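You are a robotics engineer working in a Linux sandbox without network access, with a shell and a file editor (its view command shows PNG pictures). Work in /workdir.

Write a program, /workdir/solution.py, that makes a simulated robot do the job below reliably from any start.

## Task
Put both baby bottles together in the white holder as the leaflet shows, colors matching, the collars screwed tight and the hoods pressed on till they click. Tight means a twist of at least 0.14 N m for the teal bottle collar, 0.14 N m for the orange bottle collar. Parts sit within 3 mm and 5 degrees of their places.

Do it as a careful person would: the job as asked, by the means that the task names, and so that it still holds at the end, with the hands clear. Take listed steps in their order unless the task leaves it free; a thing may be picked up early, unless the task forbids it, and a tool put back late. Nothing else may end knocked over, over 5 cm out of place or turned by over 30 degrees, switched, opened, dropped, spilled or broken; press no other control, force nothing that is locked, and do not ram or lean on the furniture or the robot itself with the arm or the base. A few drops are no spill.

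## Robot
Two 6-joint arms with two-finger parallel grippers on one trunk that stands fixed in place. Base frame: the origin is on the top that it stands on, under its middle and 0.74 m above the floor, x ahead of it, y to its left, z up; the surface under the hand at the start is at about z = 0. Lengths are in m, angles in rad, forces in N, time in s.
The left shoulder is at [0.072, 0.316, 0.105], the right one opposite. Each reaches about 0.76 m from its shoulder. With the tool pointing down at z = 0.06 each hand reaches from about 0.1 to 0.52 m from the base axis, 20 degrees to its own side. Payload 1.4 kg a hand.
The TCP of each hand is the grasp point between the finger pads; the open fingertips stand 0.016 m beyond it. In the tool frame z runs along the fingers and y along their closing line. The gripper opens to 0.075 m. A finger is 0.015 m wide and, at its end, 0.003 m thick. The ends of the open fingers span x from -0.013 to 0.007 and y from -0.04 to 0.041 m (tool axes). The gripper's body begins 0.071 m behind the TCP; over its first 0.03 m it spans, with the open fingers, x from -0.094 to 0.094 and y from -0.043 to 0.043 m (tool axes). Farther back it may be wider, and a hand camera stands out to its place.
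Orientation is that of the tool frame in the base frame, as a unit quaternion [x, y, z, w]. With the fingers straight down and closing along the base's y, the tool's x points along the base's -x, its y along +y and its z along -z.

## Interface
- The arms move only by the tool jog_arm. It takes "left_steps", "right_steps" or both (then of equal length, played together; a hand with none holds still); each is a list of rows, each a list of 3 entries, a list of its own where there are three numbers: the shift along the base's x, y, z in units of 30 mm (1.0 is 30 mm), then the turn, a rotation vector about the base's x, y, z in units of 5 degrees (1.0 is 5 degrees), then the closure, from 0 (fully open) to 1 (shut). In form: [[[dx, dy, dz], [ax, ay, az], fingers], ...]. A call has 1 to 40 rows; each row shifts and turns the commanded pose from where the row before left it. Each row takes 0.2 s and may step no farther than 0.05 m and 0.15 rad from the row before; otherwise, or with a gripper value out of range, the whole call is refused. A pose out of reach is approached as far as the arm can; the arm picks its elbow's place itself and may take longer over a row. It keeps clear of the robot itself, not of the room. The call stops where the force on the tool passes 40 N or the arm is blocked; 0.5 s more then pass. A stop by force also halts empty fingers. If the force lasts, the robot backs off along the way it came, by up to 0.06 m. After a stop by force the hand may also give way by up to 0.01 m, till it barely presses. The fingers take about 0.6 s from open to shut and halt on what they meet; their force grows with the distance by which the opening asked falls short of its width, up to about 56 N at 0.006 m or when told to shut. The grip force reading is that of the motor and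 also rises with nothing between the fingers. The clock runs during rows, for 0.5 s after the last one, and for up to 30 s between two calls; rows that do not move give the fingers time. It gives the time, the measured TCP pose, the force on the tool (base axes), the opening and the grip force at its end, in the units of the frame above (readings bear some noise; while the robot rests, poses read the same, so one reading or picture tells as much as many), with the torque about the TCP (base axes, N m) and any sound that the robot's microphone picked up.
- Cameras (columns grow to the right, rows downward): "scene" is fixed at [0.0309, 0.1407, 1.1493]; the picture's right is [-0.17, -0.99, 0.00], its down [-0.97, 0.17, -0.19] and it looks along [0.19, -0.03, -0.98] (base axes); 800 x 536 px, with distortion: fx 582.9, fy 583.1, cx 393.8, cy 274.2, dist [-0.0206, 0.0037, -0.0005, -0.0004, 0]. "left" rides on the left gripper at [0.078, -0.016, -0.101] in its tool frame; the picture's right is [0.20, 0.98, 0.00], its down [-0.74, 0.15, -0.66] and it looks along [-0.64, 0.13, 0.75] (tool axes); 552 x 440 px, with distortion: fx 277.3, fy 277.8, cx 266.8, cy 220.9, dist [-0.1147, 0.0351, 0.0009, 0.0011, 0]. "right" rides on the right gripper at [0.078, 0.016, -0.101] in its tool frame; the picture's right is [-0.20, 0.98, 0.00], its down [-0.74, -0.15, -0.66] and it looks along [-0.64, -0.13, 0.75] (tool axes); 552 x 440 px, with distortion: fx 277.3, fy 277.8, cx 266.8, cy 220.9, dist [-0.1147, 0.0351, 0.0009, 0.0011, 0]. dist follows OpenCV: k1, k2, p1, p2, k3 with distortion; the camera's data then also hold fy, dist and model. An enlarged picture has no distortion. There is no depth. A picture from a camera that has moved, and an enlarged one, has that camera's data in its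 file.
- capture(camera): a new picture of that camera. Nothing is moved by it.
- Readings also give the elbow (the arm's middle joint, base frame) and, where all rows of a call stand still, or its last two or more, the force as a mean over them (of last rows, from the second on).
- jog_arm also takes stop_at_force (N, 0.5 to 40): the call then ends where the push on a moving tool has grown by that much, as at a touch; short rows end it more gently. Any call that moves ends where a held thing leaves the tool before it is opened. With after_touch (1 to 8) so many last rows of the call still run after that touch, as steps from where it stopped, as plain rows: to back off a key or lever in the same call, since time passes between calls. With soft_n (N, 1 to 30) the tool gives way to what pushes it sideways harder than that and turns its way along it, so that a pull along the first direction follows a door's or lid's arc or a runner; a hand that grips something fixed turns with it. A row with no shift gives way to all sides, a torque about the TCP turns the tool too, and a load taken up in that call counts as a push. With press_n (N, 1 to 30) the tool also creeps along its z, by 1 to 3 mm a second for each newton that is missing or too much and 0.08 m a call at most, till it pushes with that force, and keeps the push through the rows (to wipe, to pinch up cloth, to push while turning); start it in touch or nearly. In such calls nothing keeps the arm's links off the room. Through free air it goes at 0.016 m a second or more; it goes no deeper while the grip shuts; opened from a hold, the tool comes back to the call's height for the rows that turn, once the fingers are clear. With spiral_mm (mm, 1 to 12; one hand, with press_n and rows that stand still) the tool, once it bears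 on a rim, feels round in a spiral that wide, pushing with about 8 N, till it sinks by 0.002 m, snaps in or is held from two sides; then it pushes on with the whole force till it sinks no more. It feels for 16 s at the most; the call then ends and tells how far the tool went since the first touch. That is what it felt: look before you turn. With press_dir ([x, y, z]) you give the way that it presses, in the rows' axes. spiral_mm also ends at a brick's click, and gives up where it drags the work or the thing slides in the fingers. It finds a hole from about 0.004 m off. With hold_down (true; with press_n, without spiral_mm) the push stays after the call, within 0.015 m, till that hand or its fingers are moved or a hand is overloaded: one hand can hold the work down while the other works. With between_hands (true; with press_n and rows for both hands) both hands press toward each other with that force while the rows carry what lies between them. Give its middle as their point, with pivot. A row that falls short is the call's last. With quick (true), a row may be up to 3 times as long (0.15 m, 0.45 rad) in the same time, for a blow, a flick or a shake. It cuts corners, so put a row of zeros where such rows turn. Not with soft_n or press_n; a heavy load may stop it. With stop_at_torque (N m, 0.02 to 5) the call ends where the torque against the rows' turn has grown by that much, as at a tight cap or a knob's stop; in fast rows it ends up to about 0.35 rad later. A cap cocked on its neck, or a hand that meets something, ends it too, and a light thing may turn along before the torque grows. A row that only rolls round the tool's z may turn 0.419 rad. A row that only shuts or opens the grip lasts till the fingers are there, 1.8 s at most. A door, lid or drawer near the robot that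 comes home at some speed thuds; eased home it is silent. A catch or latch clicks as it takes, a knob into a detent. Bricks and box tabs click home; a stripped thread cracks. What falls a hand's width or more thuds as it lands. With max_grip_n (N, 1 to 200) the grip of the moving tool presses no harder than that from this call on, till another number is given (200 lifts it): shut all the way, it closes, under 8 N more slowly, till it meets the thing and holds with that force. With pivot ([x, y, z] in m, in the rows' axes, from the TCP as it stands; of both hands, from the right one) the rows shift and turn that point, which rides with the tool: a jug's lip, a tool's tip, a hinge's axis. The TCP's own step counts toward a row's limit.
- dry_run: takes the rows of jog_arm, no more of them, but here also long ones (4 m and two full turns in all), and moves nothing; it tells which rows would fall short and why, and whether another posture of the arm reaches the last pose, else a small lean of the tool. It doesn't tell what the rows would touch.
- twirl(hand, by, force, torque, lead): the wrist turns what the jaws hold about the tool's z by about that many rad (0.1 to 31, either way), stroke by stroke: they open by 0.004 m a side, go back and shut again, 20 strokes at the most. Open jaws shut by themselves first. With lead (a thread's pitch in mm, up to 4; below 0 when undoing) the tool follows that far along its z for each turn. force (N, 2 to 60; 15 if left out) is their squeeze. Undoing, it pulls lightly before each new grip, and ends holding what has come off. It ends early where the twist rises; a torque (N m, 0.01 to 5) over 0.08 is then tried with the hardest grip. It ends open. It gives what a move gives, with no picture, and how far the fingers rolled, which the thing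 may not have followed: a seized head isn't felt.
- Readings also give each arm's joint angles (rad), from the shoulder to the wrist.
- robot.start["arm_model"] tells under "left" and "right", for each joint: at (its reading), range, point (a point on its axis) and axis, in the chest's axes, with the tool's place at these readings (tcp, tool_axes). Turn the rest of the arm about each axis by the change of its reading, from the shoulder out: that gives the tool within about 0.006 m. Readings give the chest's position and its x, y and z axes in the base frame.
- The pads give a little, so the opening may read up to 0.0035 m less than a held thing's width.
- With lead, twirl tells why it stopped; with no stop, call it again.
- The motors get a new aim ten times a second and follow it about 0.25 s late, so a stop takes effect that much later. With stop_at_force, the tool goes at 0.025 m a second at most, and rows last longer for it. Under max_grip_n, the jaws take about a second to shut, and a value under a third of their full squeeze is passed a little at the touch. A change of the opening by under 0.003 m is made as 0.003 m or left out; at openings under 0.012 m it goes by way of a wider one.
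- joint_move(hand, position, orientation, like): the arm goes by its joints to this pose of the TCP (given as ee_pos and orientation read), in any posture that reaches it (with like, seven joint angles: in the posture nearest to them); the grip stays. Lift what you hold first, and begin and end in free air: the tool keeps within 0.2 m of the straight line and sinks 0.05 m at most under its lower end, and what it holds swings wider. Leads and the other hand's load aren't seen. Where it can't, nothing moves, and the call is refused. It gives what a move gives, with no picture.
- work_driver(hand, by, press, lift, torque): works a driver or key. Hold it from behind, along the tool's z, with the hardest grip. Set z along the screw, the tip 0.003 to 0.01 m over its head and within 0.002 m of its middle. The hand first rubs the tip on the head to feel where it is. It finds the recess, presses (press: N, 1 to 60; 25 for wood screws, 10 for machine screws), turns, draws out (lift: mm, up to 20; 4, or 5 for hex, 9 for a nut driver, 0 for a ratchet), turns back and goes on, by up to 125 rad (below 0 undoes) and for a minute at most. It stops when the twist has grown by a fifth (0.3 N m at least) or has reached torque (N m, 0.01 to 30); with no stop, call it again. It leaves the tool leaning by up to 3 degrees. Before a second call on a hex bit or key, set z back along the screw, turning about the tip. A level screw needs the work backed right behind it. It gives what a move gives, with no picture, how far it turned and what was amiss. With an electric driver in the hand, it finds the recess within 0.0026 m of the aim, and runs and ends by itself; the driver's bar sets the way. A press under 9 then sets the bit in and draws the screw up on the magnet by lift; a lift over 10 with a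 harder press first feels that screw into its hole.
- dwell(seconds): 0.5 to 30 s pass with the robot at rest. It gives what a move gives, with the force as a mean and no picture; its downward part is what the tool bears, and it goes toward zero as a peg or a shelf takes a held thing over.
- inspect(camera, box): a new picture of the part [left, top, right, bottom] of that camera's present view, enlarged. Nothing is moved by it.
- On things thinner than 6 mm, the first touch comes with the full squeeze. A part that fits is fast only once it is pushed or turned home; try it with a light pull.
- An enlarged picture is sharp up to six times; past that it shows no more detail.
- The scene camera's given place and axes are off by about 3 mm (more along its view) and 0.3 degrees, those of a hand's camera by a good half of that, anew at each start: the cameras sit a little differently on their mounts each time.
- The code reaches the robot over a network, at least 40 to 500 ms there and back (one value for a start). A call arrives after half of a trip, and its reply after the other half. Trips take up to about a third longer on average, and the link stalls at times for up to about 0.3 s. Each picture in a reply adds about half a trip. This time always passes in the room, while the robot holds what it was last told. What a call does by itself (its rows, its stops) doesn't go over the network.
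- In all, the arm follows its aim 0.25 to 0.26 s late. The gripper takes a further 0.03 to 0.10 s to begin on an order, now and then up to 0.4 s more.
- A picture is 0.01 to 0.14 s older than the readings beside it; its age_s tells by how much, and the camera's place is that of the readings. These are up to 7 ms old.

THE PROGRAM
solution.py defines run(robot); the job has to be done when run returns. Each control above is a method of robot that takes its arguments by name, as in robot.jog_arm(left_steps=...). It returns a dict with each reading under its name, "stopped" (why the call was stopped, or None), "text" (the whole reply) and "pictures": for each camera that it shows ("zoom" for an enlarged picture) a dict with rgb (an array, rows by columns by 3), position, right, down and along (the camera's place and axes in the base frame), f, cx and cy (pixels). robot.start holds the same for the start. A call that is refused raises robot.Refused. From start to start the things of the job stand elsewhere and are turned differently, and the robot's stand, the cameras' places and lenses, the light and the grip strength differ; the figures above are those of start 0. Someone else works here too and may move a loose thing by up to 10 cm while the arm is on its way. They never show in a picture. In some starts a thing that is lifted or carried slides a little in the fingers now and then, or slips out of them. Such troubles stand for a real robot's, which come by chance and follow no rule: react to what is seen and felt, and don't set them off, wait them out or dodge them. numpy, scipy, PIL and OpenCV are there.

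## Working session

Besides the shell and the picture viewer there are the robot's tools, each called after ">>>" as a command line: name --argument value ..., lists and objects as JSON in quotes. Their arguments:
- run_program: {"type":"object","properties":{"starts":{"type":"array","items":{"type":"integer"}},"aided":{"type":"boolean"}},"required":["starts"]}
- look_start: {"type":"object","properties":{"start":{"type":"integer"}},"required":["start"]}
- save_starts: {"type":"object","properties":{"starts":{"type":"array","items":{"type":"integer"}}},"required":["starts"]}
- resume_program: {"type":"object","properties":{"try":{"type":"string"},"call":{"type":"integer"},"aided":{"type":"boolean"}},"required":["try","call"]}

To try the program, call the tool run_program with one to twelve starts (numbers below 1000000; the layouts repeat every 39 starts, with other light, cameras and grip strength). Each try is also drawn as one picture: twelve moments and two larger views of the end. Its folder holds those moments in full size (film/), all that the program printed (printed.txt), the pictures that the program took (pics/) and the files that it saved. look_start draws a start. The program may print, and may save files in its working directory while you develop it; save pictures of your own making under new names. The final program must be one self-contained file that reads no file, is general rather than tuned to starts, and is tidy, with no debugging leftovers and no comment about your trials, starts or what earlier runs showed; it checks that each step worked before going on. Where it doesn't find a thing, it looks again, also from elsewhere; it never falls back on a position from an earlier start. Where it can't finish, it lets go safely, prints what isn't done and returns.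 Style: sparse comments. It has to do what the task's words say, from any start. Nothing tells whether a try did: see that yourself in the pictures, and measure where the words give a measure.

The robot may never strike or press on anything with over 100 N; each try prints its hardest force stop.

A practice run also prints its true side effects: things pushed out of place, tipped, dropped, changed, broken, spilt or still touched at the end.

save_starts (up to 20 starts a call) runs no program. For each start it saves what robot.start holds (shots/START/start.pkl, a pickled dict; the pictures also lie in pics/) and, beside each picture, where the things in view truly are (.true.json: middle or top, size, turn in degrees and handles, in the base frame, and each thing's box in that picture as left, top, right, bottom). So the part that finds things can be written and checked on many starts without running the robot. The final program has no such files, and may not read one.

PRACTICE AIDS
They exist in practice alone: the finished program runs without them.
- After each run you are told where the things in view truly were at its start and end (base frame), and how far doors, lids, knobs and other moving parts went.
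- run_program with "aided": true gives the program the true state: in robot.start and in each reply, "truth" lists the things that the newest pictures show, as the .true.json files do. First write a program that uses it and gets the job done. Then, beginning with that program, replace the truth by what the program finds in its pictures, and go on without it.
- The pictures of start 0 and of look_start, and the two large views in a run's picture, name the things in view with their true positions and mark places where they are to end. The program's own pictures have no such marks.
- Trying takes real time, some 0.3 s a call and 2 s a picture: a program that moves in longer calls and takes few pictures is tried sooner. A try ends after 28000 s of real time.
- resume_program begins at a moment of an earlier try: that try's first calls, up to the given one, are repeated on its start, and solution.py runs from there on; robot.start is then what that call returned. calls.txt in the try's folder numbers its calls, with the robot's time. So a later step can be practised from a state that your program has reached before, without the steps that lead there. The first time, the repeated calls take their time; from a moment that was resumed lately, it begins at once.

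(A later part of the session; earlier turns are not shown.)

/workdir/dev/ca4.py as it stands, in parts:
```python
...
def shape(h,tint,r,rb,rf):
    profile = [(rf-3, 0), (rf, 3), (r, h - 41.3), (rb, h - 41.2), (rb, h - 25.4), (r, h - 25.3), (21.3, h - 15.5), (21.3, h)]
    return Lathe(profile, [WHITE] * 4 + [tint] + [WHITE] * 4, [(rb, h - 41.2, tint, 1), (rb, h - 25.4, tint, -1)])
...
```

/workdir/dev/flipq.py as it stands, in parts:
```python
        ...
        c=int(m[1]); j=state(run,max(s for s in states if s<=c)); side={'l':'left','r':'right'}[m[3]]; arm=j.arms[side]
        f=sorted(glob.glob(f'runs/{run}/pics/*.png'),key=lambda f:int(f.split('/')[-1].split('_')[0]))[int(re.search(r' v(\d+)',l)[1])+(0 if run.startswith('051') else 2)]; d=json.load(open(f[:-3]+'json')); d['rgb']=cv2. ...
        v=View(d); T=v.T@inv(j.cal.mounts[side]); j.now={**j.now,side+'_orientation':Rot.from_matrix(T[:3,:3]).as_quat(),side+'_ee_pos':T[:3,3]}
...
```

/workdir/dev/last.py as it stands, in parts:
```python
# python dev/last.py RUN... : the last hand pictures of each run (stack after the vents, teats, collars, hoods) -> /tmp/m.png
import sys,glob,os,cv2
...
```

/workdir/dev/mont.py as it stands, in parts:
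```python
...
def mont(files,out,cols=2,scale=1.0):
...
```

>>> run_program --starts '[178,188,189,190,191,193,194,195,198,199,200]'

```text
start 178: the program ran to its end; ended at 1309 s after 672 calls; force stops 0; side effects: none; picture: runs/054_start178/film.png
truly, at the start (base frame, m): bottle holder middle [0.294, 0.228, 0.016], turned -85.0 degrees; tall baby bottle middle [0.275, 0.563, 0.07], turned -145.0 degrees; long vent tube middle [0.184, 0.299, 0.013], turned 175.0 degrees; wide teat middle [0.299, 0.392, 0.019], turned 143.0 degrees; short baby bottle middle [0.176, 0.545, 0.045], turned 117.0 degrees; short vent tube middle [0.379, 0.525, 0.017], turned 20.0 degrees; wide teat middle [0.413, 0.193, 0.019], turned -131.0 degrees; teal bottle collar middle [0.141, -0.072, 0.01], turned -163.0 degrees; teal bottle hood middle [0.488, -0.051, 0.024], turned 100.0 degrees; orange bottle collar middle [0.242, 0.033, 0.01], turned 81.0 degrees; orange bottle hood middle [0.15, 0.042, 0.024], turned -6.0 degrees; pink button rim middle [0.315, -0.34, 0.012], turned -90.0 degrees; orange button rim middle [0.385, -0.41, 0.012], turned -90.0 degrees; red button rim middle [0.315, -0.41, 0.012], turned -90.0 degrees; leaflet middle [0.581, 0.244, 0.133], turned -87.0 degrees; drying stand middle [0.41, 0.435, 0.023], turned -90.0 degrees
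truly, at the end (base frame, m): bottle holder middle [0.294, 0.228, 0.016], turned -86.0 degrees; tall baby bottle middle [0.289, 0.278, 0.076], turned -40.0 degrees; long vent tube middle [0.289, 0.278, 0.087], turned -169.0 degrees; short baby bottle middle [0.297, 0.175, 0.051], turned -85.0 degrees; short vent tube middle [0.297, 0.175, 0.062], turned -48.0 degrees; teal bottle collar middle [0.289, 0.278, 0.145], turned 163.0 degrees; teal bottle hood middle [0.289, 0.278, 0.17], turned 179.0 degrees; orange bottle collar middle [0.297, 0.175, 0.095], turned -121.0 degrees; orange bottle hood middle [0.297, 0.175, 0.12], turned -56.0 degrees; red button rim middle [0.315, -0.41, 0.012], turned -90.0 degrees; blue button rim middle [0.245, -0.34, 0.012], turned -90.0 degrees; pink button rim middle [0.315, -0.34, 0.012], turned -90.0 degrees; drying stand middle [0.41, 0.435, 0.023], turned -90.0 degrees; green button rim middle [0.385, -0.48, 0.012], turned -90.0 degrees; orange button rim middle [0.385, -0.41, 0.012], turned -90.0 degrees
Trouble: the teat is not where it was
Both bottles are together.

start 188: the program ran to its end; ended at 1117 s after 706 calls; force stops 0; side effects: none; picture: runs/054_start188/film.png
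truly, at the start (base frame, m): bottle holder middle [0.171, 0.029, 0.016], turned -178.0 degrees; tall baby bottle middle [0.287, 0.464, 0.07], turned 136.0 degrees; long vent tube middle [0.349, -0.037, 0.013], turned -6.0 degrees; wide teat middle [0.53, 0.266, 0.019], turned 124.0 degrees; short baby bottle middle [0.324, 0.173, 0.045], turned -111.0 degrees; short vent tube middle [0.355, 0.275, 0.017], turned 140.0 degrees; wide teat middle [0.299, 0.381, 0.019], turned 155.0 degrees; teal bottle collar middle [0.401, -0.343, 0.01], turned 81.0 degrees; teal bottle hood middle [0.075, -0.131, 0.024], turned 75.0 degrees; orange bottle collar middle [0.342, -0.188, 0.01], turned 71.0 degrees; orange bottle hood middle [0.439, -0.046, 0.024], turned 34.0 degrees; drying stand middle [0.41, 0.235, 0.023], turned -90.0 degrees; blue button rim middle [0.245, -0.54, 0.012], turned -90.0 degrees; orange button rim middle [0.385, -0.61, 0.012], turned -90.0 degrees; red button rim middle [0.315, -0.61, 0.012], turned -90.0 degrees; leaflet middle [0.604, 0.0, 0.133], turned -90.0 degrees
truly, at the end (base frame, m): bottle holder middle [0.17, 0.029, 0.016], turned -178.0 degrees; tall baby bottle middle [0.221, 0.03, 0.076], turned -55.0 degrees; long vent tube middle [0.22, 0.029, 0.087], turned -102.0 degrees; short baby bottle middle [0.117, 0.027, 0.051], turned 67.0 degrees; short vent tube middle [0.117, 0.027, 0.062], turned -70.0 degrees; teal bottle collar middle [0.221, 0.03, 0.145], turned 99.0 degrees; teal bottle hood middle [0.221, 0.03, 0.17], turned 156.0 degrees; orange bottle collar middle [0.117, 0.027, 0.095], turned 76.0 degrees; orange bottle hood middle [0.117, 0.027, 0.12], turned 54.0 degrees; blue button rim middle [0.245, -0.54, 0.012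], turned -90.0 degrees; pink button rim middle [0.315, -0.54, 0.012], turned -90.0 degrees; purple button rim middle [0.245, -0.61, 0.012], turned -90.0 degrees; red button rim middle [0.315, -0.61, 0.012], turned -90.0 degrees; orange button rim middle [0.385, -0.61, 0.012], turned -90.0 degrees; yellow button rim middle [0.245, -0.68, 0.012], turned -90.0 degrees; teal button rim middle [0.315, -0.68, 0.012], turned -90.0 degrees
Both bottles are together.

start 189: the program ran to its end; ended at 1222 s after 592 calls; force stops 0; side effects: none; picture: runs/054_start189/film.png
truly, at the start (base frame, m): bottle holder middle [0.281, -0.108, 0.016], turned -84.0 degrees; tall baby bottle middle [0.097, -0.017, 0.07], turned 148.0 degrees; long vent tube middle [0.315, 0.06, 0.017], turned 80.0 degrees; wide teat middle [0.339, 0.317, 0.019], turned -58.0 degrees; short baby bottle middle [0.132, 0.088, 0.045], turned 153.0 degrees; short vent tube middle [0.475, 0.295, 0.014], turned -177.0 degrees; wide teat middle [0.393, -0.197, 0.019], turned -100.0 degrees; teal bottle collar middle [0.149, -0.417, 0.01], turned 21.0 degrees; teal bottle hood middle [0.307, -0.374, 0.024], turned 9.0 degrees; orange bottle collar middle [0.196, -0.311, 0.01], turned 152.0 degrees; orange bottle hood middle [0.406, -0.091, 0.024], turned 36.0 degrees; drying stand middle [0.41, 0.135, 0.023], turned -90.0 degrees; leaflet middle [0.57, -0.038, 0.133], turned -87.0 degrees; pink button rim middle [0.315, -0.64, 0.012], turned -90.0 degrees; blue button rim middle [0.245, -0.64, 0.012], turned -90.0 degrees; orange button rim middle [0.385, -0.71, 0.012], turned -90.0 degrees
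truly, at the end (base frame, m): bottle holder middle [0.28, -0.108, 0.016], turned -85.0 degrees; tall baby bottle middle [0.275, -0.055, 0.076], turned 112.0 degrees; long vent tube middle [0.275, -0.055, 0.087], turned 160.0 degrees; short baby bottle middle [0.284, -0.16, 0.051], turned -93.0 degrees; teal bottle collar middle [0.275, -0.055, 0.145], turned 153.0 degrees; teal bottle hood middle [0.275, -0.055, 0.17], turned 9.0 degrees; orange bottle collar middle [0.284, -0.16, 0.095], turned 64.0 degrees; orange bottle hood middle [0.284, -0.16, 0.12], turned -4.0 degrees; orange button rim middle [0.385, -0.71, 0.012], turned -90.0 degrees
Both bottles are together.

start 190: the program ran to its end; ended at 1065 s after 630 calls; force stops 0; side effects: none; picture: runs/054_start190/film.png
truly, at the start (base frame, m): bottle holder middle [0.217, -0.033, 0.016], turned -116.0 degrees; tall baby bottle middle [0.319, 0.146, 0.07], turned 32.0 degrees; long vent tube middle [0.55, 0.258, 0.013], turned 134.0 degrees; wide teat middle [0.43, 0.048, 0.019], turned -13.0 degrees; short baby bottle middle [0.233, 0.204, 0.045], turned -84.0 degrees; short vent tube middle [0.331, 0.358, 0.013], turned -90.0 degrees; wide teat middle [0.082, 0.1, 0.019], turned -99.0 degrees; teal bottle collar middle [0.069, -0.107, 0.01], turned -133.0 degrees; teal bottle hood middle [0.306, -0.232, 0.024], turned 33.0 degrees; orange bottle collar middle [0.28, -0.372, 0.01], turned -30.0 degrees; orange bottle hood middle [0.404, -0.025, 0.024], turned 6.0 degrees; drying stand middle [0.41, 0.235, 0.023], turned -90.0 degrees; pink button rim middle [0.315, -0.54, 0.012], turned -90.0 degrees; blue button rim middle [0.245, -0.54, 0.012], turned -90.0 degrees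; leaflet middle [0.59, -0.031, 0.133], turned -91.0 degrees; orange button rim middle [0.385, -0.61, 0.012], turned -90.0 degrees
truly, at the end (base frame, m): bottle holder middle [0.217, -0.033, 0.016], turned -116.0 degrees; tall baby bottle middle [0.239, 0.013, 0.076], turned 93.0 degrees; long vent tube middle [0.238, 0.013, 0.087], turned -135.0 degrees; short baby bottle middle [0.193, -0.08, 0.051], turned 139.0 degrees; short vent tube middle [0.193, -0.079, 0.062], turned -21.0 degrees; teal bottle collar middle [0.239, 0.013, 0.145], turned -112.0 degrees; teal bottle hood middle [0.239, 0.013, 0.17], turned 23.0 degrees; orange bottle collar middle [0.193, -0.08, 0.095], turned -56.0 degrees; orange bottle hood middle [0.193, -0.08, 0.12], turned -54.0 degrees; blue button rim middle [0.245, -0.54, 0.012], turned -90.0 degrees; purple button rim middle [0.245, -0.61, 0.012], turned -90.0 degrees; red button rim middle [0.315, -0.61, 0.012], turned -90.0 degrees; orange button rim middle [0.385, -0.61, 0.012], turned -90.0 degrees; yellow button rim middle [0.245, -0.68, 0.012], turned -90.0 degrees; teal button rim middle [0.315, -0.68, 0.012], turned -90.0 degrees; green button rim middle [0.385, -0.68, 0.012], turned -90.0 degrees
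Both bottles are together.

start 191: the program ran to its end; ended at 935 s after 613 calls; force stops 0; side effects: none; picture: runs/054_start191/film.png
truly, at the start (base frame, m): bottle holder middle [0.32, -0.228, 0.016], turned -92.0 degrees; tall baby bottle middle [0.274, 0.103, 0.07], turned 112.0 degrees; long vent tube middle [0.331, 0.252, 0.013], turned 177.0 degrees; wide teat middle [0.317, -0.003, 0.019], turned 92.0 degrees; short baby bottle middle [0.447, -0.155, 0.045], turned -117.0 degrees; short vent tube middle [0.079, -0.106, 0.013], turned 88.0 degrees; wide teat middle [0.431, -0.296, 0.019], turned 101.0 degrees; teal bottle collar middle [0.151, -0.462, 0.01], turned -142.0 degrees; teal bottle hood middle [0.417, -0.457, 0.024], turned 94.0 degrees; orange bottle collar middle [0.264, -0.53, 0.01], turned -41.0 degrees; orange bottle hood middle [0.133, -0.179, 0.024], turned -95.0 degrees; leaflet middle [0.601, -0.162, 0.133], turned -89.0 degrees; drying stand middle [0.41, 0.035, 0.023], turned -90.0 degrees
truly, at the end (base frame, m): bottle holder middle [0.32, -0.228, 0.016], turned -92.0 degrees; tall baby bottle middle [0.32, -0.176, 0.076], turned 43.0 degrees; long vent tube middle [0.32, -0.176, 0.087], turned -16.0 degrees; short baby bottle middle [0.317, -0.279, 0.051], turned -178.0 degrees; short vent tube middle [0.317, -0.278, 0.062], turned 50.0 degrees; teal bottle collar middle [0.32, -0.176, 0.145], turned -172.0 degrees; teal bottle hood middle [0.32, -0.176, 0.17], turned 94.0 degrees; orange bottle collar middle [0.317, -0.279, 0.095], turned -66.0 degrees; orange bottle hood middle [0.317, -0.279, 0.12], turned -104.0 degrees; blue button rim middle [0.245, -0.74, 0.012], turned -90.0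 degrees; pink button rim middle [0.315, -0.74, 0.012], turned -90.0 degrees
Both bottles are together.

start 193: the program ran to its end; ended at 970 s after 616 calls; force stops 0; side effects: none; picture: runs/054_start193/film.png
truly, at the start (base frame, m): bottle holder middle [0.283, 0.109, 0.016], turned -86.0 degrees; tall baby bottle middle [0.22, 0.416, 0.07], turned 106.0 degrees; long vent tube middle [0.45, 0.378, 0.016], turned -180.0 degrees; wide teat middle [0.39, 0.131, 0.019], turned -10.0 degrees; short baby bottle middle [0.425, 0.025, 0.045], turned -60.0 degrees; short vent tube middle [0.252, 0.291, 0.013], turned 33.0 degrees; wide teat middle [0.099, 0.147, 0.019], turned -123.0 degrees; teal bottle collar middle [0.185, -0.175, 0.01], turned -6.0 degrees; teal bottle hood middle [0.364, -0.068, 0.024], turned -101.0 degrees; orange bottle collar middle [0.153, 0.016, 0.01], turned -148.0 degrees; orange bottle hood middle [0.415, -0.191, 0.024], turned 74.0 degrees; drying stand middle [0.419, 0.388, 0.023], turned -97.0 degrees; pink button rim middle [0.315, -0.44, 0.012], turned -90.0 degrees; orange button rim middle [0.385, -0.51, 0.012], turned -90.0 degrees; red button rim middle [0.315, -0.51, 0.012], turned -90.0 degrees; leaflet middle [0.601, 0.1, 0.133], turned -90.0 degrees
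truly, at the end (base frame, m): bottle holder middle [0.283, 0.109, 0.016], turned -87.0 degrees; tall baby bottle middle [0.28, 0.163, 0.076], turned 110.0 degrees; long vent tube middle [0.28, 0.162, 0.087], turned 109.0 degrees; short baby bottle middle [0.285, 0.057, 0.051], turned 117.0 degrees; short vent tube middle [0.285, 0.056, 0.062], turned -64.0 degrees; teal bottle collar middle [0.28, 0.163, 0.145], turned -161.0 degrees; teal bottle hood middle [0.28, 0.163, 0.17], turned -131.0 degrees; orange bottle collar middle [0.285, 0.057, 0.095], turned 49.0 degrees; orange bottle hood middle [0.285, 0.057, 0.12], turned 124.0 degrees; blue button rim middle [0.245, -0.44, 0.012], turned -90.0 degrees; purple button rim middle [0.245, -0.51, 0.012], turned -90.0 degrees; pink button rim middle [0.315, -0.44, 0.012], turned -90.0 degrees; red button rim middle [0.315, -0.51, 0.012], turned -90.0 degrees; teal button rim middle [0.315, -0.58, 0.012], turned -90.0 degrees; orange button rim middle [0.385, -0.51, 0.012], turned -90.0 degrees; green button rim middle [0.385, -0.58, 0.012], turned -90.0 degrees
Trouble: the orange hood is not where it was
Both bottles are together.

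start 194: the program ran to its end; ended at 1250 s after 657 calls; force stops 0; side effects: none; picture: runs/054_start194/film.png
truly, at the start (base frame, m): bottle holder middle [0.285, 0.016, 0.016], turned -89.0 degrees; tall baby bottle middle [0.312, 0.46, 0.07], turned 114.0 degrees; long vent tube middle [0.301, 0.261, 0.013], turned -117.0 degrees; wide teat middle [0.412, 0.025, 0.019], turned 153.0 degrees; short baby bottle middle [0.12, -0.017, 0.045], turned 83.0 degrees; short vent tube middle [0.581, 0.263, 0.013], turned -85.0 degrees; wide teat middle [0.06, 0.157, 0.019], turned 174.0 degrees; teal bottle collar middle [0.269, -0.326, 0.01], turned 18.0 degrees; teal bottle hood middle [0.395, -0.067, 0.024], turned 67.0 degrees; orange bottle collar middle [0.123, 0.066, 0.01], turned -178.0 degrees; orange bottle hood middle [0.225, -0.183, 0.024], turned 157.0 degrees; drying stand middle [0.41, 0.235, 0.023], turned -90.0 degrees; pink button rim middle [0.315, -0.54, 0.012], turned -90.0 degrees; blue button rim middle [0.245, -0.54, 0.012], turned -90.0 degrees; leaflet middle [0.576, -0.03, 0.133], turned -88.0 degrees; orange button rim middle [0.385, -0.61, 0.012], turned -90.0 degrees
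truly, at the end (base frame, m): bottle holder middle [0.284, 0.016, 0.016], turned -89.0 degrees; tall baby bottle middle [0.282, 0.068, 0.076], turned 127.0 degrees; long vent tube middle [0.282, 0.068, 0.087], turned 96.0 degrees; short baby bottle middle [0.284, -0.037, 0.051], turned -116.0 degrees; short vent tube middle [0.284, -0.037, 0.062], turned -15.0 degrees; teal bottle collar middle [0.282, 0.068, 0.145], turned 108.0 degrees; teal bottle hood middle [0.282, 0.068, 0.17], turned 97.0 degrees; orange bottle collar middle [0.284, -0.037, 0.095], turned -144.0 degrees; orange bottle hood middle [0.284, -0.037, 0.12], turned 147.0 degrees; blue button rim middle [0.245, -0.54, 0.012], turned -90.0 degrees; pink button rim middle [0.315, -0.54, 0.012], turned -90.0 degrees; purple button rim middle [0.245, -0.61, 0.012], turned -90.0 degrees; red button rim middle [0.315, -0.61, 0.012], turned -90.0 degrees; orange button rim middle [0.385, -0.61, 0.012], turned -90.0 degrees; yellow button rim middle [0.245, -0.68, 0.012], turned -90.0 degrees; teal button rim middle [0.315, -0.68, 0.012], turned -90.0 degrees
Trouble: the fingers do not get round the teat
Both bottles are together.

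start 195: the program ran to its end; ended at 1292 s after 648 calls; force stops 0; side effects: none; picture: runs/054_start195/film.png
truly, at the start (base frame, m): bottle holder middle [0.385, 0.137, 0.016], turned -107.0 degrees; tall baby bottle middle [0.329, 0.425, 0.07], turned -85.0 degrees; long vent tube middle [0.214, 0.253, 0.013], turned -54.0 degrees; wide teat middle [0.504, 0.487, 0.019], turned 59.0 degrees; short baby bottle middle [0.224, 0.384, 0.045], turned 131.0 degrees; short vent tube middle [0.462, 0.589, 0.017], turned 135.0 degrees; wide teat middle [0.141, 0.14, 0.019], turned -16.0 degrees; teal bottle collar middle [0.219, 0.049, 0.01], turned 161.0 degrees; teal bottle hood middle [0.256, -0.176, 0.024], turned -146.0 degrees; orange bottle collar middle [0.241, -0.085, 0.01], turned -75.0 degrees; orange bottle hood middle [0.434, -0.045, 0.024], turned 85.0 degrees; pink button rim middle [0.315, -0.34, 0.012], turned -90.0 degrees; orange button rim middle [0.385, -0.41, 0.012], turned -90.0 degrees; red button rim middle [0.315, -0.41, 0.012], turned -90.0 degrees; blue button rim middle [0.245, -0.34, 0.012], turned -90.0 degrees; green button rim middle [0.385, -0.48, 0.012], turned -90.0 degrees
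truly, at the end (base frame, m): bottle holder middle [0.385, 0.137, 0.016], turned -108.0 degrees; tall baby bottle middle [0.402, 0.185, 0.076], turned 28.0 degrees; long vent tube middle [0.402, 0.185, 0.087], turned -134.0 degrees; short baby bottle middle [0.369, 0.087, 0.051], turned -178.0 degrees; teal bottle collar middle [0.402, 0.185, 0.145], turned 52.0 degrees; teal bottle hood middle [0.402, 0.185, 0.17], turned -45.0 degrees; orange bottle collar middle [0.369, 0.087, 0.095], turned 84.0 degrees; orange bottle hood middle [0.369, 0.087, 0.12], turned 98.0 degrees; yellow button rim middle [0.245, -0.48, 0.012], turned -90.0 degrees; purple button rim middle [0.245, -0.41, 0.012], turned -90.0 degrees; teal button rim middle [0.315, -0.48, 0.012], turned -90.0 degrees; red button rim middle [0.315, -0.41, 0.012], turned -90.0 degrees; blue button rim middle [0.245, -0.34, 0.012], turned -90.0 degrees; pink button rim middle [0.315, -0.34, 0.012], turned -90.0 degrees; green button rim middle [0.385, -0.48, 0.012], turned -90.0 degrees; orange button rim middle [0.385, -0.41, 0.012], turned -90.0 degrees
Trouble: the teat is not where it was
Both bottles are together.

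start 198: the program ran to its end; ended at 1102 s after 657 calls; force stops 0; side effects: none; picture: runs/054_start198/film.png
truly, at the start (base frame, m): bottle holder middle [0.22, -0.226, 0.016], turned -76.0 degrees; tall baby bottle middle [0.308, -0.009, 0.07], turned 55.0 degrees; long vent tube middle [0.536, 0.099, 0.013], turned 78.0 degrees; wide teat middle [0.436, 0.22, 0.019], turned -113.0 degrees; short baby bottle middle [0.208, 0.116, 0.045], turned 113.0 degrees; short vent tube middle [0.039, -0.116, 0.013], turned 15.0 degrees; wide teat middle [0.443, -0.214, 0.019], turned -96.0 degrees; teal bottle collar middle [0.33, -0.561, 0.01], turned -84.0 degrees; teal bottle hood middle [0.409, -0.394, 0.024], turned -11.0 degrees; orange bottle collar middle [0.165, -0.456, 0.01], turned -5.0 degrees; orange bottle hood middle [0.278, -0.438, 0.024], turned -173.0 degrees; leaflet middle [0.598, -0.2, 0.133], turned -90.0 degrees; drying stand middle [0.41, 0.035, 0.023], turned -90.0 degrees
truly, at the end (base frame, m): bottle holder middle [0.219, -0.226, 0.016], turned -76.0 degrees; tall baby bottle middle [0.207, -0.177, 0.076], turned -82.0 degrees; long vent tube middle [0.208, -0.178, 0.087], turned -137.0 degrees; short baby bottle middle [0.231, -0.277, 0.051], turned 77.0 degrees; short vent tube middle [0.23, -0.277, 0.062], turned -136.0 degrees; teal bottle collar middle [0.207, -0.177, 0.145], turned -157.0 degrees; teal bottle hood middle [0.207, -0.177, 0.17], turned 9.0 degrees; orange bottle collar middle [0.231, -0.277, 0.095], turned 160.0 degrees; orange bottle hood middle [0.231, -0.277, 0.12], turned 137.0 degrees; blue button rim middle [0.245, -0.74, 0.012], turned -90.0 degrees; pink button rim middle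 [0.315, -0.74, 0.012], turned -90.0 degrees
Both bottles are together.

start 199: the program ran to its end; ended at 948 s after 592 calls; force stops 0; side effects: none; picture: runs/054_start199/film.png
truly, at the start (base frame, m): bottle holder middle [0.183, -0.102, 0.016], turned -8.0 degrees; tall baby bottle middle [0.364, 0.331, 0.07], turned 124.0 degrees; long vent tube middle [0.379, -0.069, 0.013], turned 63.0 degrees; wide teat middle [0.285, 0.054, 0.019], turned -6.0 degrees; short baby bottle middle [0.165, 0.089, 0.045], turned 66.0 degrees; short vent tube middle [0.207, 0.236, 0.013], turned -40.0 degrees; wide teat middle [0.252, 0.131, 0.019], turned 94.0 degrees; teal bottle collar middle [0.341, -0.266, 0.01], turned 100.0 degrees; teal bottle hood middle [0.428, -0.231, 0.024], turned -33.0 degrees; orange bottle collar middle [0.117, -0.466, 0.01], turned -91.0 degrees; orange bottle hood middle [0.501, -0.417, 0.024], turned 67.0 degrees; drying stand middle [0.41, 0.135, 0.023], turned -90.0 degrees; leaflet middle [0.593, -0.074, 0.133], turned -89.0 degrees; pink button rim middle [0.315, -0.64, 0.012], turned -90.0 degrees; blue button rim middle [0.245, -0.64, 0.012], turned -90.0 degrees; orange button rim middle [0.385, -0.71, 0.012], turned -90.0 degrees
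truly, at the end (base frame, m): bottle holder middle [0.183, -0.102, 0.016], turned -8.0 degrees; tall baby bottle middle [0.133, -0.094, 0.076], turned 156.0 degrees; long vent tube middle [0.133, -0.094, 0.087], turned 98.0 degrees; short baby bottle middle [0.233, -0.11, 0.051], turned -99.0 degrees; short vent tube middle [0.233, -0.11, 0.062], turned -105.0 degrees; teal bottle collar middle [0.133, -0.094, 0.145], turned -127.0 degrees; teal bottle hood middle [0.133, -0.094, 0.17], turned 67.0 degrees; orange bottle collar middle [0.233, -0.11, 0.095], turned -65.0 degrees; orange bottle hood middle [0.233, -0.11, 0.12], turned 106.0 degrees; blue button rim middle [0.245, -0.64, 0.012], turned -90.0 degrees; pink button rim middle [0.315, -0.64, 0.012], turned -90.0 degrees; purple button rim middle [0.245, -0.71, 0.012], turned -90.0 degrees; red button rim middle [0.315, -0.71, 0.012], turned -90.0 degrees; orange button rim middle [0.385, -0.71, 0.012], turned -90.0 degrees
Both bottles are together.

start 200: the program ran to its end; ended at 1028 s after 620 calls; force stops 0; side effects: none; picture: runs/054_start200/film.png
truly, at the start (base frame, m): bottle holder middle [0.18, 0.056, 0.016], turned -152.0 degrees; tall baby bottle middle [0.31, 0.396, 0.07], turned 93.0 degrees; long vent tube middle [0.186, 0.257, 0.013], turned 26.0 degrees; wide teat middle [0.349, 0.074, 0.019], turned -112.0 degrees; short baby bottle middle [0.302, 0.28, 0.045], turned -81.0 degrees; short vent tube middle [0.274, 0.533, 0.013], turned -64.0 degrees; wide teat middle [0.399, -0.101, 0.019], turned -145.0 degrees; teal bottle collar middle [0.317, -0.159, 0.01], turned 85.0 degrees; teal bottle hood middle [0.286, -0.252, 0.024], turned 52.0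 degrees; orange bottle collar middle [0.399, -0.015, 0.01], turned -175.0 degrees; orange bottle hood middle [0.413, -0.193, 0.024], turned -92.0 degrees; drying stand middle [0.41, 0.335, 0.023], turned -90.0 degrees; pink button rim middle [0.315, -0.44, 0.012], turned -90.0 degrees; orange button rim middle [0.385, -0.51, 0.012], turned -90.0 degrees; red button rim middle [0.315, -0.51, 0.012], turned -90.0 degrees; leaflet middle [0.598, 0.101, 0.133], turned -91.0 degrees
truly, at the end (base frame, m): bottle holder middle [0.181, 0.057, 0.016], turned -152.0 degrees; tall baby bottle middle [0.227, 0.083, 0.076], turned -91.0 degrees; long vent tube middle [0.227, 0.083, 0.087], turned -75.0 degrees; short baby bottle middle [0.136, 0.033, 0.051], turned 152.0 degrees; teal bottle collar middle [0.227, 0.083, 0.145], turned 72.0 degrees; teal bottle hood middle [0.227, 0.083, 0.17], turned 43.0 degrees; orange bottle collar middle [0.136, 0.033, 0.095], turned -63.0 degrees; orange bottle hood middle [0.136, 0.033, 0.12], turned 59.0 degrees; blue button rim middle [0.245, -0.44, 0.012], turned -90.0 degrees; purple button rim middle [0.245, -0.51, 0.012], turned -90.0 degrees; pink button rim middle [0.315, -0.44, 0.012], turned -90.0 degrees; red button rim middle [0.315, -0.51, 0.012], turned -90.0 degrees; yellow button rim middle [0.245, -0.58, 0.012], turned -90.0 degrees; teal button rim middle [0.315, -0.58, 0.012], turned -90.0 degrees; orange button rim middle [0.385, -0.51, 0.012], turned -90.0 degrees; drying stand middle [0.41, 0.335, 0.023], turned -90.0 degrees
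Both bottles are together.
```

```bash
cd /workdir; cmp solution.py dev/solution_054.py && echo same
cat > /tmp/t8.py <<'EOF'
import sys,glob,os,cv2,numpy as np
sys.path.insert(0,'dev'); from mont import mont
ims=[]
for run in sorted(r for r in os.listdir('runs') if r.startswith('054')):
    F=sorted(glob.glob(f'runs/{run}/pics/*.png'),key=lambda f:int(os.path.basename(f).split('_')[0]))
    # pictures taken while the hoods go on, which show each teat through its collar
    for f in F[-21:-10:2]+F[-5:-4]+F[-2:]:
        im=cv2.imread(f); k=175/max(im.shape[:2]); im=cv2.resize(im,None,fx=k,fy=k,interpolation=cv2.INTER_AREA)
        cv2.putText(im,run[-3:]+':'+os.path.basename(f)[:3],(3,14),0,.45,(0,255,255),1); ims.append(im)
mont(ims,'/tmp/m.png',9)
EOF
python /tmp/t8.py; ls runs/054_start194 runs/054_start194/film; cat runs/054_start194/printed.txt
```

```text
same
runs/054_start194:
calls.txt
film
film.png
pics
printed.txt
solution.py

runs/054_start194/film:
00_0s.png
01_38s.png
02_88s.png
03_137s.png
04_192s.png
05_297s.png
06_411s.png
07_569s.png
08_780s.png
09_913s.png
10_1079s.png
11_1250s.png
Trouble: the fingers do not get round the teat
Both bottles are together.
```

```bash
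cd /workdir && cmp solution.py dev/solution_054.py && echo same && wc -l solution.py && ls -la /tmp/m.png
```

```text
same
2267 solution.py
-rw-r--r-- 1 agent agent 4181765 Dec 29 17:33 /tmp/m.png
```

View /tmp/m.png

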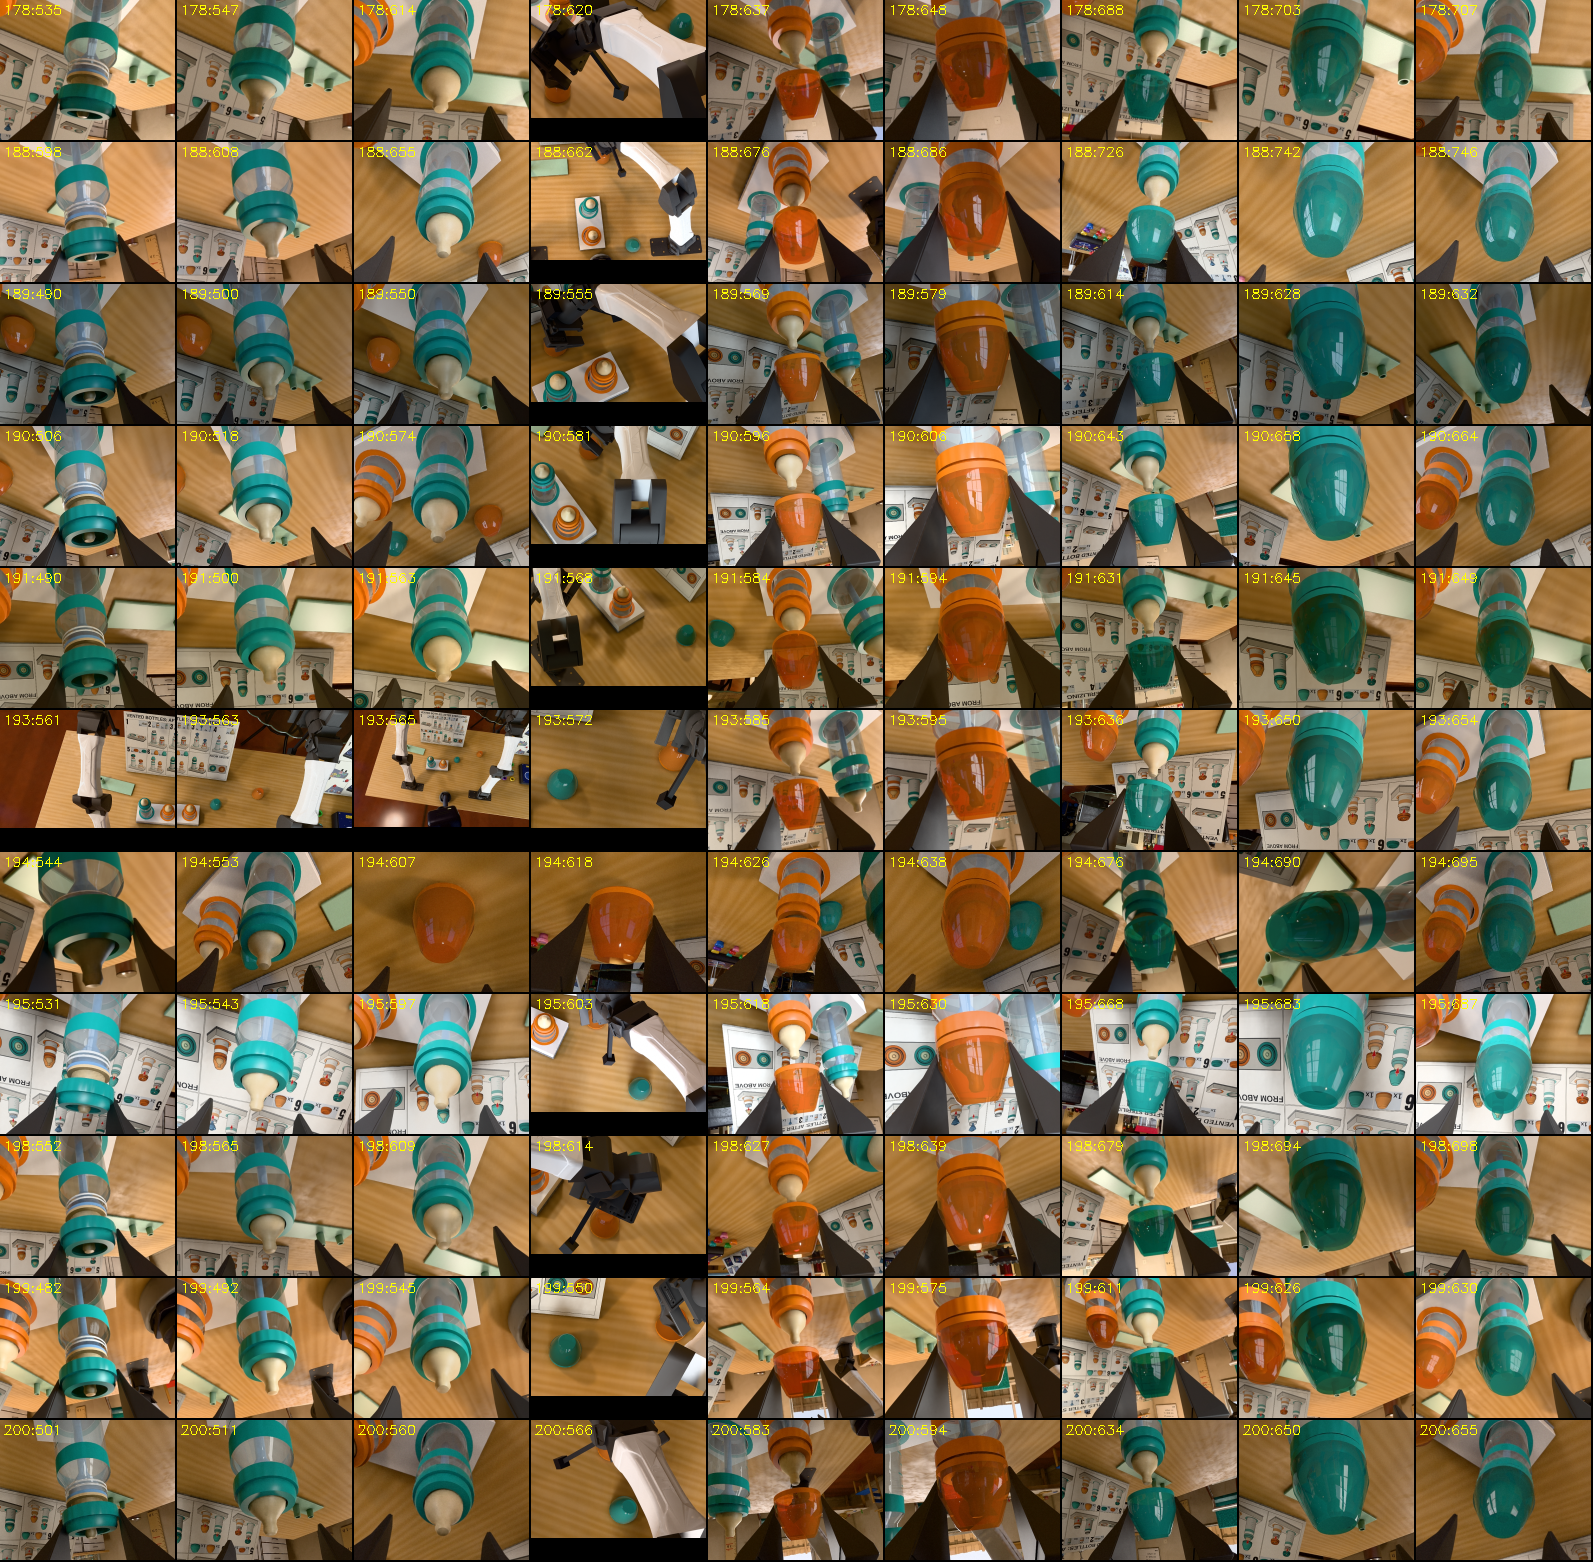

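```bash
cd /workdir && ls; cat pv; ls -d */ | head -30; ls -dt tries/* 2>/dev/null | head -14
```

```text
__pycache__
dev
mk
pics
pp
pr
pv
res
runs
shots
simall
sm
solution.py
src
src_old1
src_old10
src_old2
src_old3
src_old4
src_old5
src_old6
src_old7
src_old8
src_old9
start0
tcall
tiles
tpall
tr
trace.txt
tsall
v
vw
#!/usr/bin/env python
# ./pv RUN cols width first last  -> /tmp/m.png of the program's own pictures
import sys, glob, os, cv2, numpy as np
sys.path.insert(0, 'dev'); from mont import mont
run, cols, w, a, b = sys.argv[1], *map(int, sys.argv[2:6])
ims = []
for f in sorted(glob.glob(f"runs/{run}/pics/*.png"), key=lambda f: int(os.path.basename(f).split("_")[0])):
    n = int(os.path.basename(f).split('_')[0])
    if a <= n <= b:
        im = cv2.imread(f); k = w / max(im.shape[:2]); im = cv2.resize(im, None, fx=k, fy=k, interpolation=cv2.INTER_AREA)
        cv2.putText(im, str(n), (3, 14), 0, 0.5, (0, 255, 255), 1); ims.append(im)
mont(ims, '/tmp/m.png', cols)
__pycache__/
dev/
pics/
runs/
shots/
src/
src_old1/
src_old10/
src_old2/
src_old3/
src_old4/
src_old5/
src_old6/
src_old7/
src_old8/
src_old9/
start0/
tiles/
v/
```

```bash
cd /workdir && grep -n "def \|^class " solution.py | sed -n 1,200p
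```

```text
10:def unit(v):
15:def rot(v):
19:def rotvec(R):
23:def pose(R, p):
29:def inv(T):
33:def tool_axes(heading, tilt=0.0):
38:class Kin:
43:    def __init__(self, side):
47:    def chain(self, q):
72:    def fk(self, q):
75:    def ik(self, R, p):
106:def twist(x):
110:def untwist(T):
114:def carry(T, P):
118:class View:
122:    def __init__(self, pic):
133:    def logs(self, sigma):
145:    def contrast(self, d, tint):
152:    def redness(self, points):
156:    def suits(self, colour, tint):
160:    def edginess(self, uv, n, tint, blur):
165:    def pixel(self, C):
168:    def distort(self, uv):
172:    def project(self, P):
175:    def inside(self, uv, edge=2):
178:    def past(self, balls):
187:    def at_height(self, uv, z):
192:def sample(image, uv):
197:def circle_edge(r, z, tint, sign=1, n=48, centre=(0, 0)):
204:def line_edge(a, b, out, tint, n):
210:class Holder:
213:    def edges(self, eye):
225:    def hides(self, eye, P, reach, grow):
232:class Lathe:
235:    def __init__(self, profile, tint, rings=(), creases=()):
244:    def hides(self, eye, P, reach=1.0, grow=0.0):
258:    def edges(self, eye):
287:def image_edges(view, E, T):
297:def responses(view, uv, n, tint, step, half):
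308:def find_edges(view, uv, n, tint, step, half):
323:def edge_jacobian(view, C, n, T):
329:def search(view, E, T, cov, rng, keep=3):
353:class Fit:
356:    def __init__(self, view, shape, T, cov, hidden, rng):
364:    def visible(self, T):
370:    def refine(self, x):
389:    def tempered(self, prior, noise):
398:def adjoint(T):
406:def shifted(T, d):
410:def lifted(T, z):
414:def standing(p):
418:def gap(A, B):
422:class Block:
425:    def __init__(self, T, half, round=False):
429:    def corners(self):
432:    def distance(self, P):
441:def post(x, y, r, top):
445:def rod(a, b, r):
450:def frame_along(z):
472:class Arm:
478:    def __init__(self, side):
485:    def sag(self, q, error):
495:    def footing(self, error):
498:    def true(self, q, error=None):
502:    def solve(self, T):
509:    def trust(self, T):
513:    def levers(self, q):
518:    def leaning(self, q, force):
522:    def freedom(self, q):
528:    def hand_balls(self, opening):
532:    def balls(self, q, opening=None, load=None):
551:def clearance(arm, Q, blocks, other=None, opening=None, load=None, tips=1, floor=0.0):
582:def between(a, b, step=0.02):
587:def find_route(arm, start, goal, room, rng, margin, slope):
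592:    def ok(Q):
597:    def clear(a, b):
600:    def grow(tree, target):
610:    def trace(tree):
633:def spread(*sigmas):
638:def loose(T, mm=3.0, height=1.0, turn=3.0, lean=0.5, round=True):
647:def seen_from(T, cov):
653:class Calibration:
658:    def __init__(self, arms, mounts):
665:    def share(self):
669:    def camera(self, name, q, x=None):
674:    def holder(self, x=None):
678:    def loosen(self, mm, T=None):
684:    def expect(self, name, q, x=None):
693:    def prior(self, name, q):
697:    def doubt(self, name, q):
702:    def update(self, name, q, T, info):
720:def bottle_shape(h, tint):
725:def vent_shape(h, held=False):
731:def teat_shape():
735:def collar_shape(tint):
740:def hood_shape(tint):
744:class Squashed:
747:    def __init__(self, shape, ratio):
750:    def edges(self, eye):
766:class Part:
769:    def __init__(self, name, kind, shape):
777:    def use(self, hold):
780:    def looks(self):
787:    def spread(self, *sigmas):
791:    def grasp(self, heading, tilt):
796:    def attitudes(self):
802:    def rests(self):
806:    def on_table(self, R):
809:    def rest(self, T):
812:    def lose(self, T):
815:    def refute(self):
819:    def headroom(self, T):
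823:    def outline(self):
826:    def blocks(self):
834:    def balls(self):
844:class Stack:
849:    def __init__(self, colour, tint, size, x, height):
857:    def height(self, part):
861:    def above(self, z):
864:    def rest(self, T):
869:    def add(self, part):
875:    def top(self):
878:    def take_off(self):
884:    def steady(self):
889:    def looks(self):
892:    def outline(self):
896:    def edges(self, eye):
907:def ramp(x, lo, hi):
911:def placed(x, y, heading):
915:def flat(T):
919:class Sheet:
922:    def __init__(self, corners, tint):
927:    def edges(self, eye):
930:    def fill(self, view, image, T):
941:def papery(view):
950:class Chart(View):
955:    def __init__(self, camera, eye):
961:    def add(self, view, balls):
970:    def colour(self):
1004:    def shed(self):
1008:    def on_table(self, p):
1011:    def bare(self, P):
1015:    def clutter(self, width):
1021:    def plain(self, points):
1026:    def tube_ends(self, T):
1033:    def hidden(self, P):
1036:    def outline(self, shape, T):
1044:    def hull(self, points):
1047:    def cover(self, hull, grow):
1052:    def seeds(self, tint, size):
1061:    def slide(self, shape, T, reach, step):
1074:    def support(self, shape, T):
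1083:    def match(self, shape, tint, rest, size, reach, step, turns, rng, most=8):
1103:class Trouble(Exception):
1107:class Cramped(Trouble):
1111:def blend(A, B, t):
1116:def steps(poses):
1120:def shaded(eye, balls, P):
1127:class Rig:
1130:    def __init__(self, robot):
1141:    def call(self, control, **arguments):
1148:    def reading(self, arm):
1151:    def joints(self, arm, T=None):
1155:    def tool(self, arm):
1158:    def partner(self, arm):
1161:    def where(self, part):
1164:    def held(self, arm):
1167:    def missing(self):
1170:    def loose_parts(self):
1173:    def arm_for(self, spot):
1176:    def holder_block(self):
1179:    def blocks(self, skip=()):
1183:    def load(self, arm):
1187:    def room(self, arm, floor=0.0):
1193:    def jog(self, arm, shifts, turns, **options):
1202:    def dropped(self, part):
1206:    def follow(self, arm, Q, speed=1.0, **options):
1219:    def glide(self, arm, poses, speed=0.4, **options):
1226:    def line(self, arm, T, speed=0.4, **options):
1229:    def settle(self, arm, T, within=0.0006):
1236:    def lower(self, arm, T):
1249:    def withdraw(self, arm, need):
1257:    def travel(self, arm, goal, margin=0.025, speed=1.0, floor=0.0, within=0.015):
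1275:    def fingers(self, arm, opening, force=200):
1284:    def frame(self, camera, points, margin):
1294:    def picture(self, camera, box=None):
1309:    def body(self, camera, q=None, pad=0.0):
1317:    def hidden(self, camera, eye, target=None, q=None):
1324:        def test(P):
1331:    def fit(self, view, shape, T, cov, target=None):
1334:    def see_holder(self, view, strict):
1344:    def see(self, view, body, wide, least=0.45):
1369:    def close_up(self, camera, bodies, margin=0.012):
1372:    def look_at_holder(self, camera, margin=0.012, strict=False):
1375:    def holder_corners(self):
1378:    def glances(self, arm, middle, near, far):
1389:    def viewpoints(self, arm, points, near, far, target=None, floor=0.0):
1397:    def calibrate(self, arm, views=6):
1413:def overlap(a, b):
1418:class Sighting:
```

```bash
cd /workdir && ls -dt runs/* | head -13; R=$(ls -dt runs/* | head -1); ls $R; cat $R/printed.txt | head -40; tail -30 $R/calls.txt | cut -c1-260
```

```text
runs/054_start178
runs/054_start195
runs/054_start189
runs/054_start194
runs/054_start188
runs/054_start198
runs/054_start190
runs/054_start200
runs/054_start193
runs/054_start199
runs/054_start191
runs/053_start178
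runs/052_start178
calls.txt
film
film.png
pics
printed.txt
solution.py
Trouble: the teat is not where it was
Both bottles are together.
643 1267.1 s jog_arm
644 1268.3 s jog_arm
645 1269.3 s jog_arm
646 1270.8 s dwell
647 1271.2 s inspect
648 1272.8 s jog_arm
649 1274.9 s jog_arm
650 1276.5 s dwell
651 1277.0 s inspect
652 1278.6 s jog_arm
653 1281.0 s jog_arm
654 1282.5 s dwell
655 1282.9 s inspect
656 1285.3 s jog_arm
657 1286.4 s jog_arm
658 1287.5 s jog_arm
659 1289.3 s jog_arm
660 1290.4 s jog_arm
661 1291.6 s jog_arm
662 1292.6 s jog_arm
663 1293.7 s jog_arm
664 1294.8 s jog_arm
665 1296.0 s jog_arm
666 1297.0 s jog_arm
667 1298.7 s jog_arm
668 1301.0 s jog_arm
669 1302.9 s jog_arm
670 1304.0 s jog_arm
671 1305.1 s jog_arm
672 1309.1 s jog_arm
```

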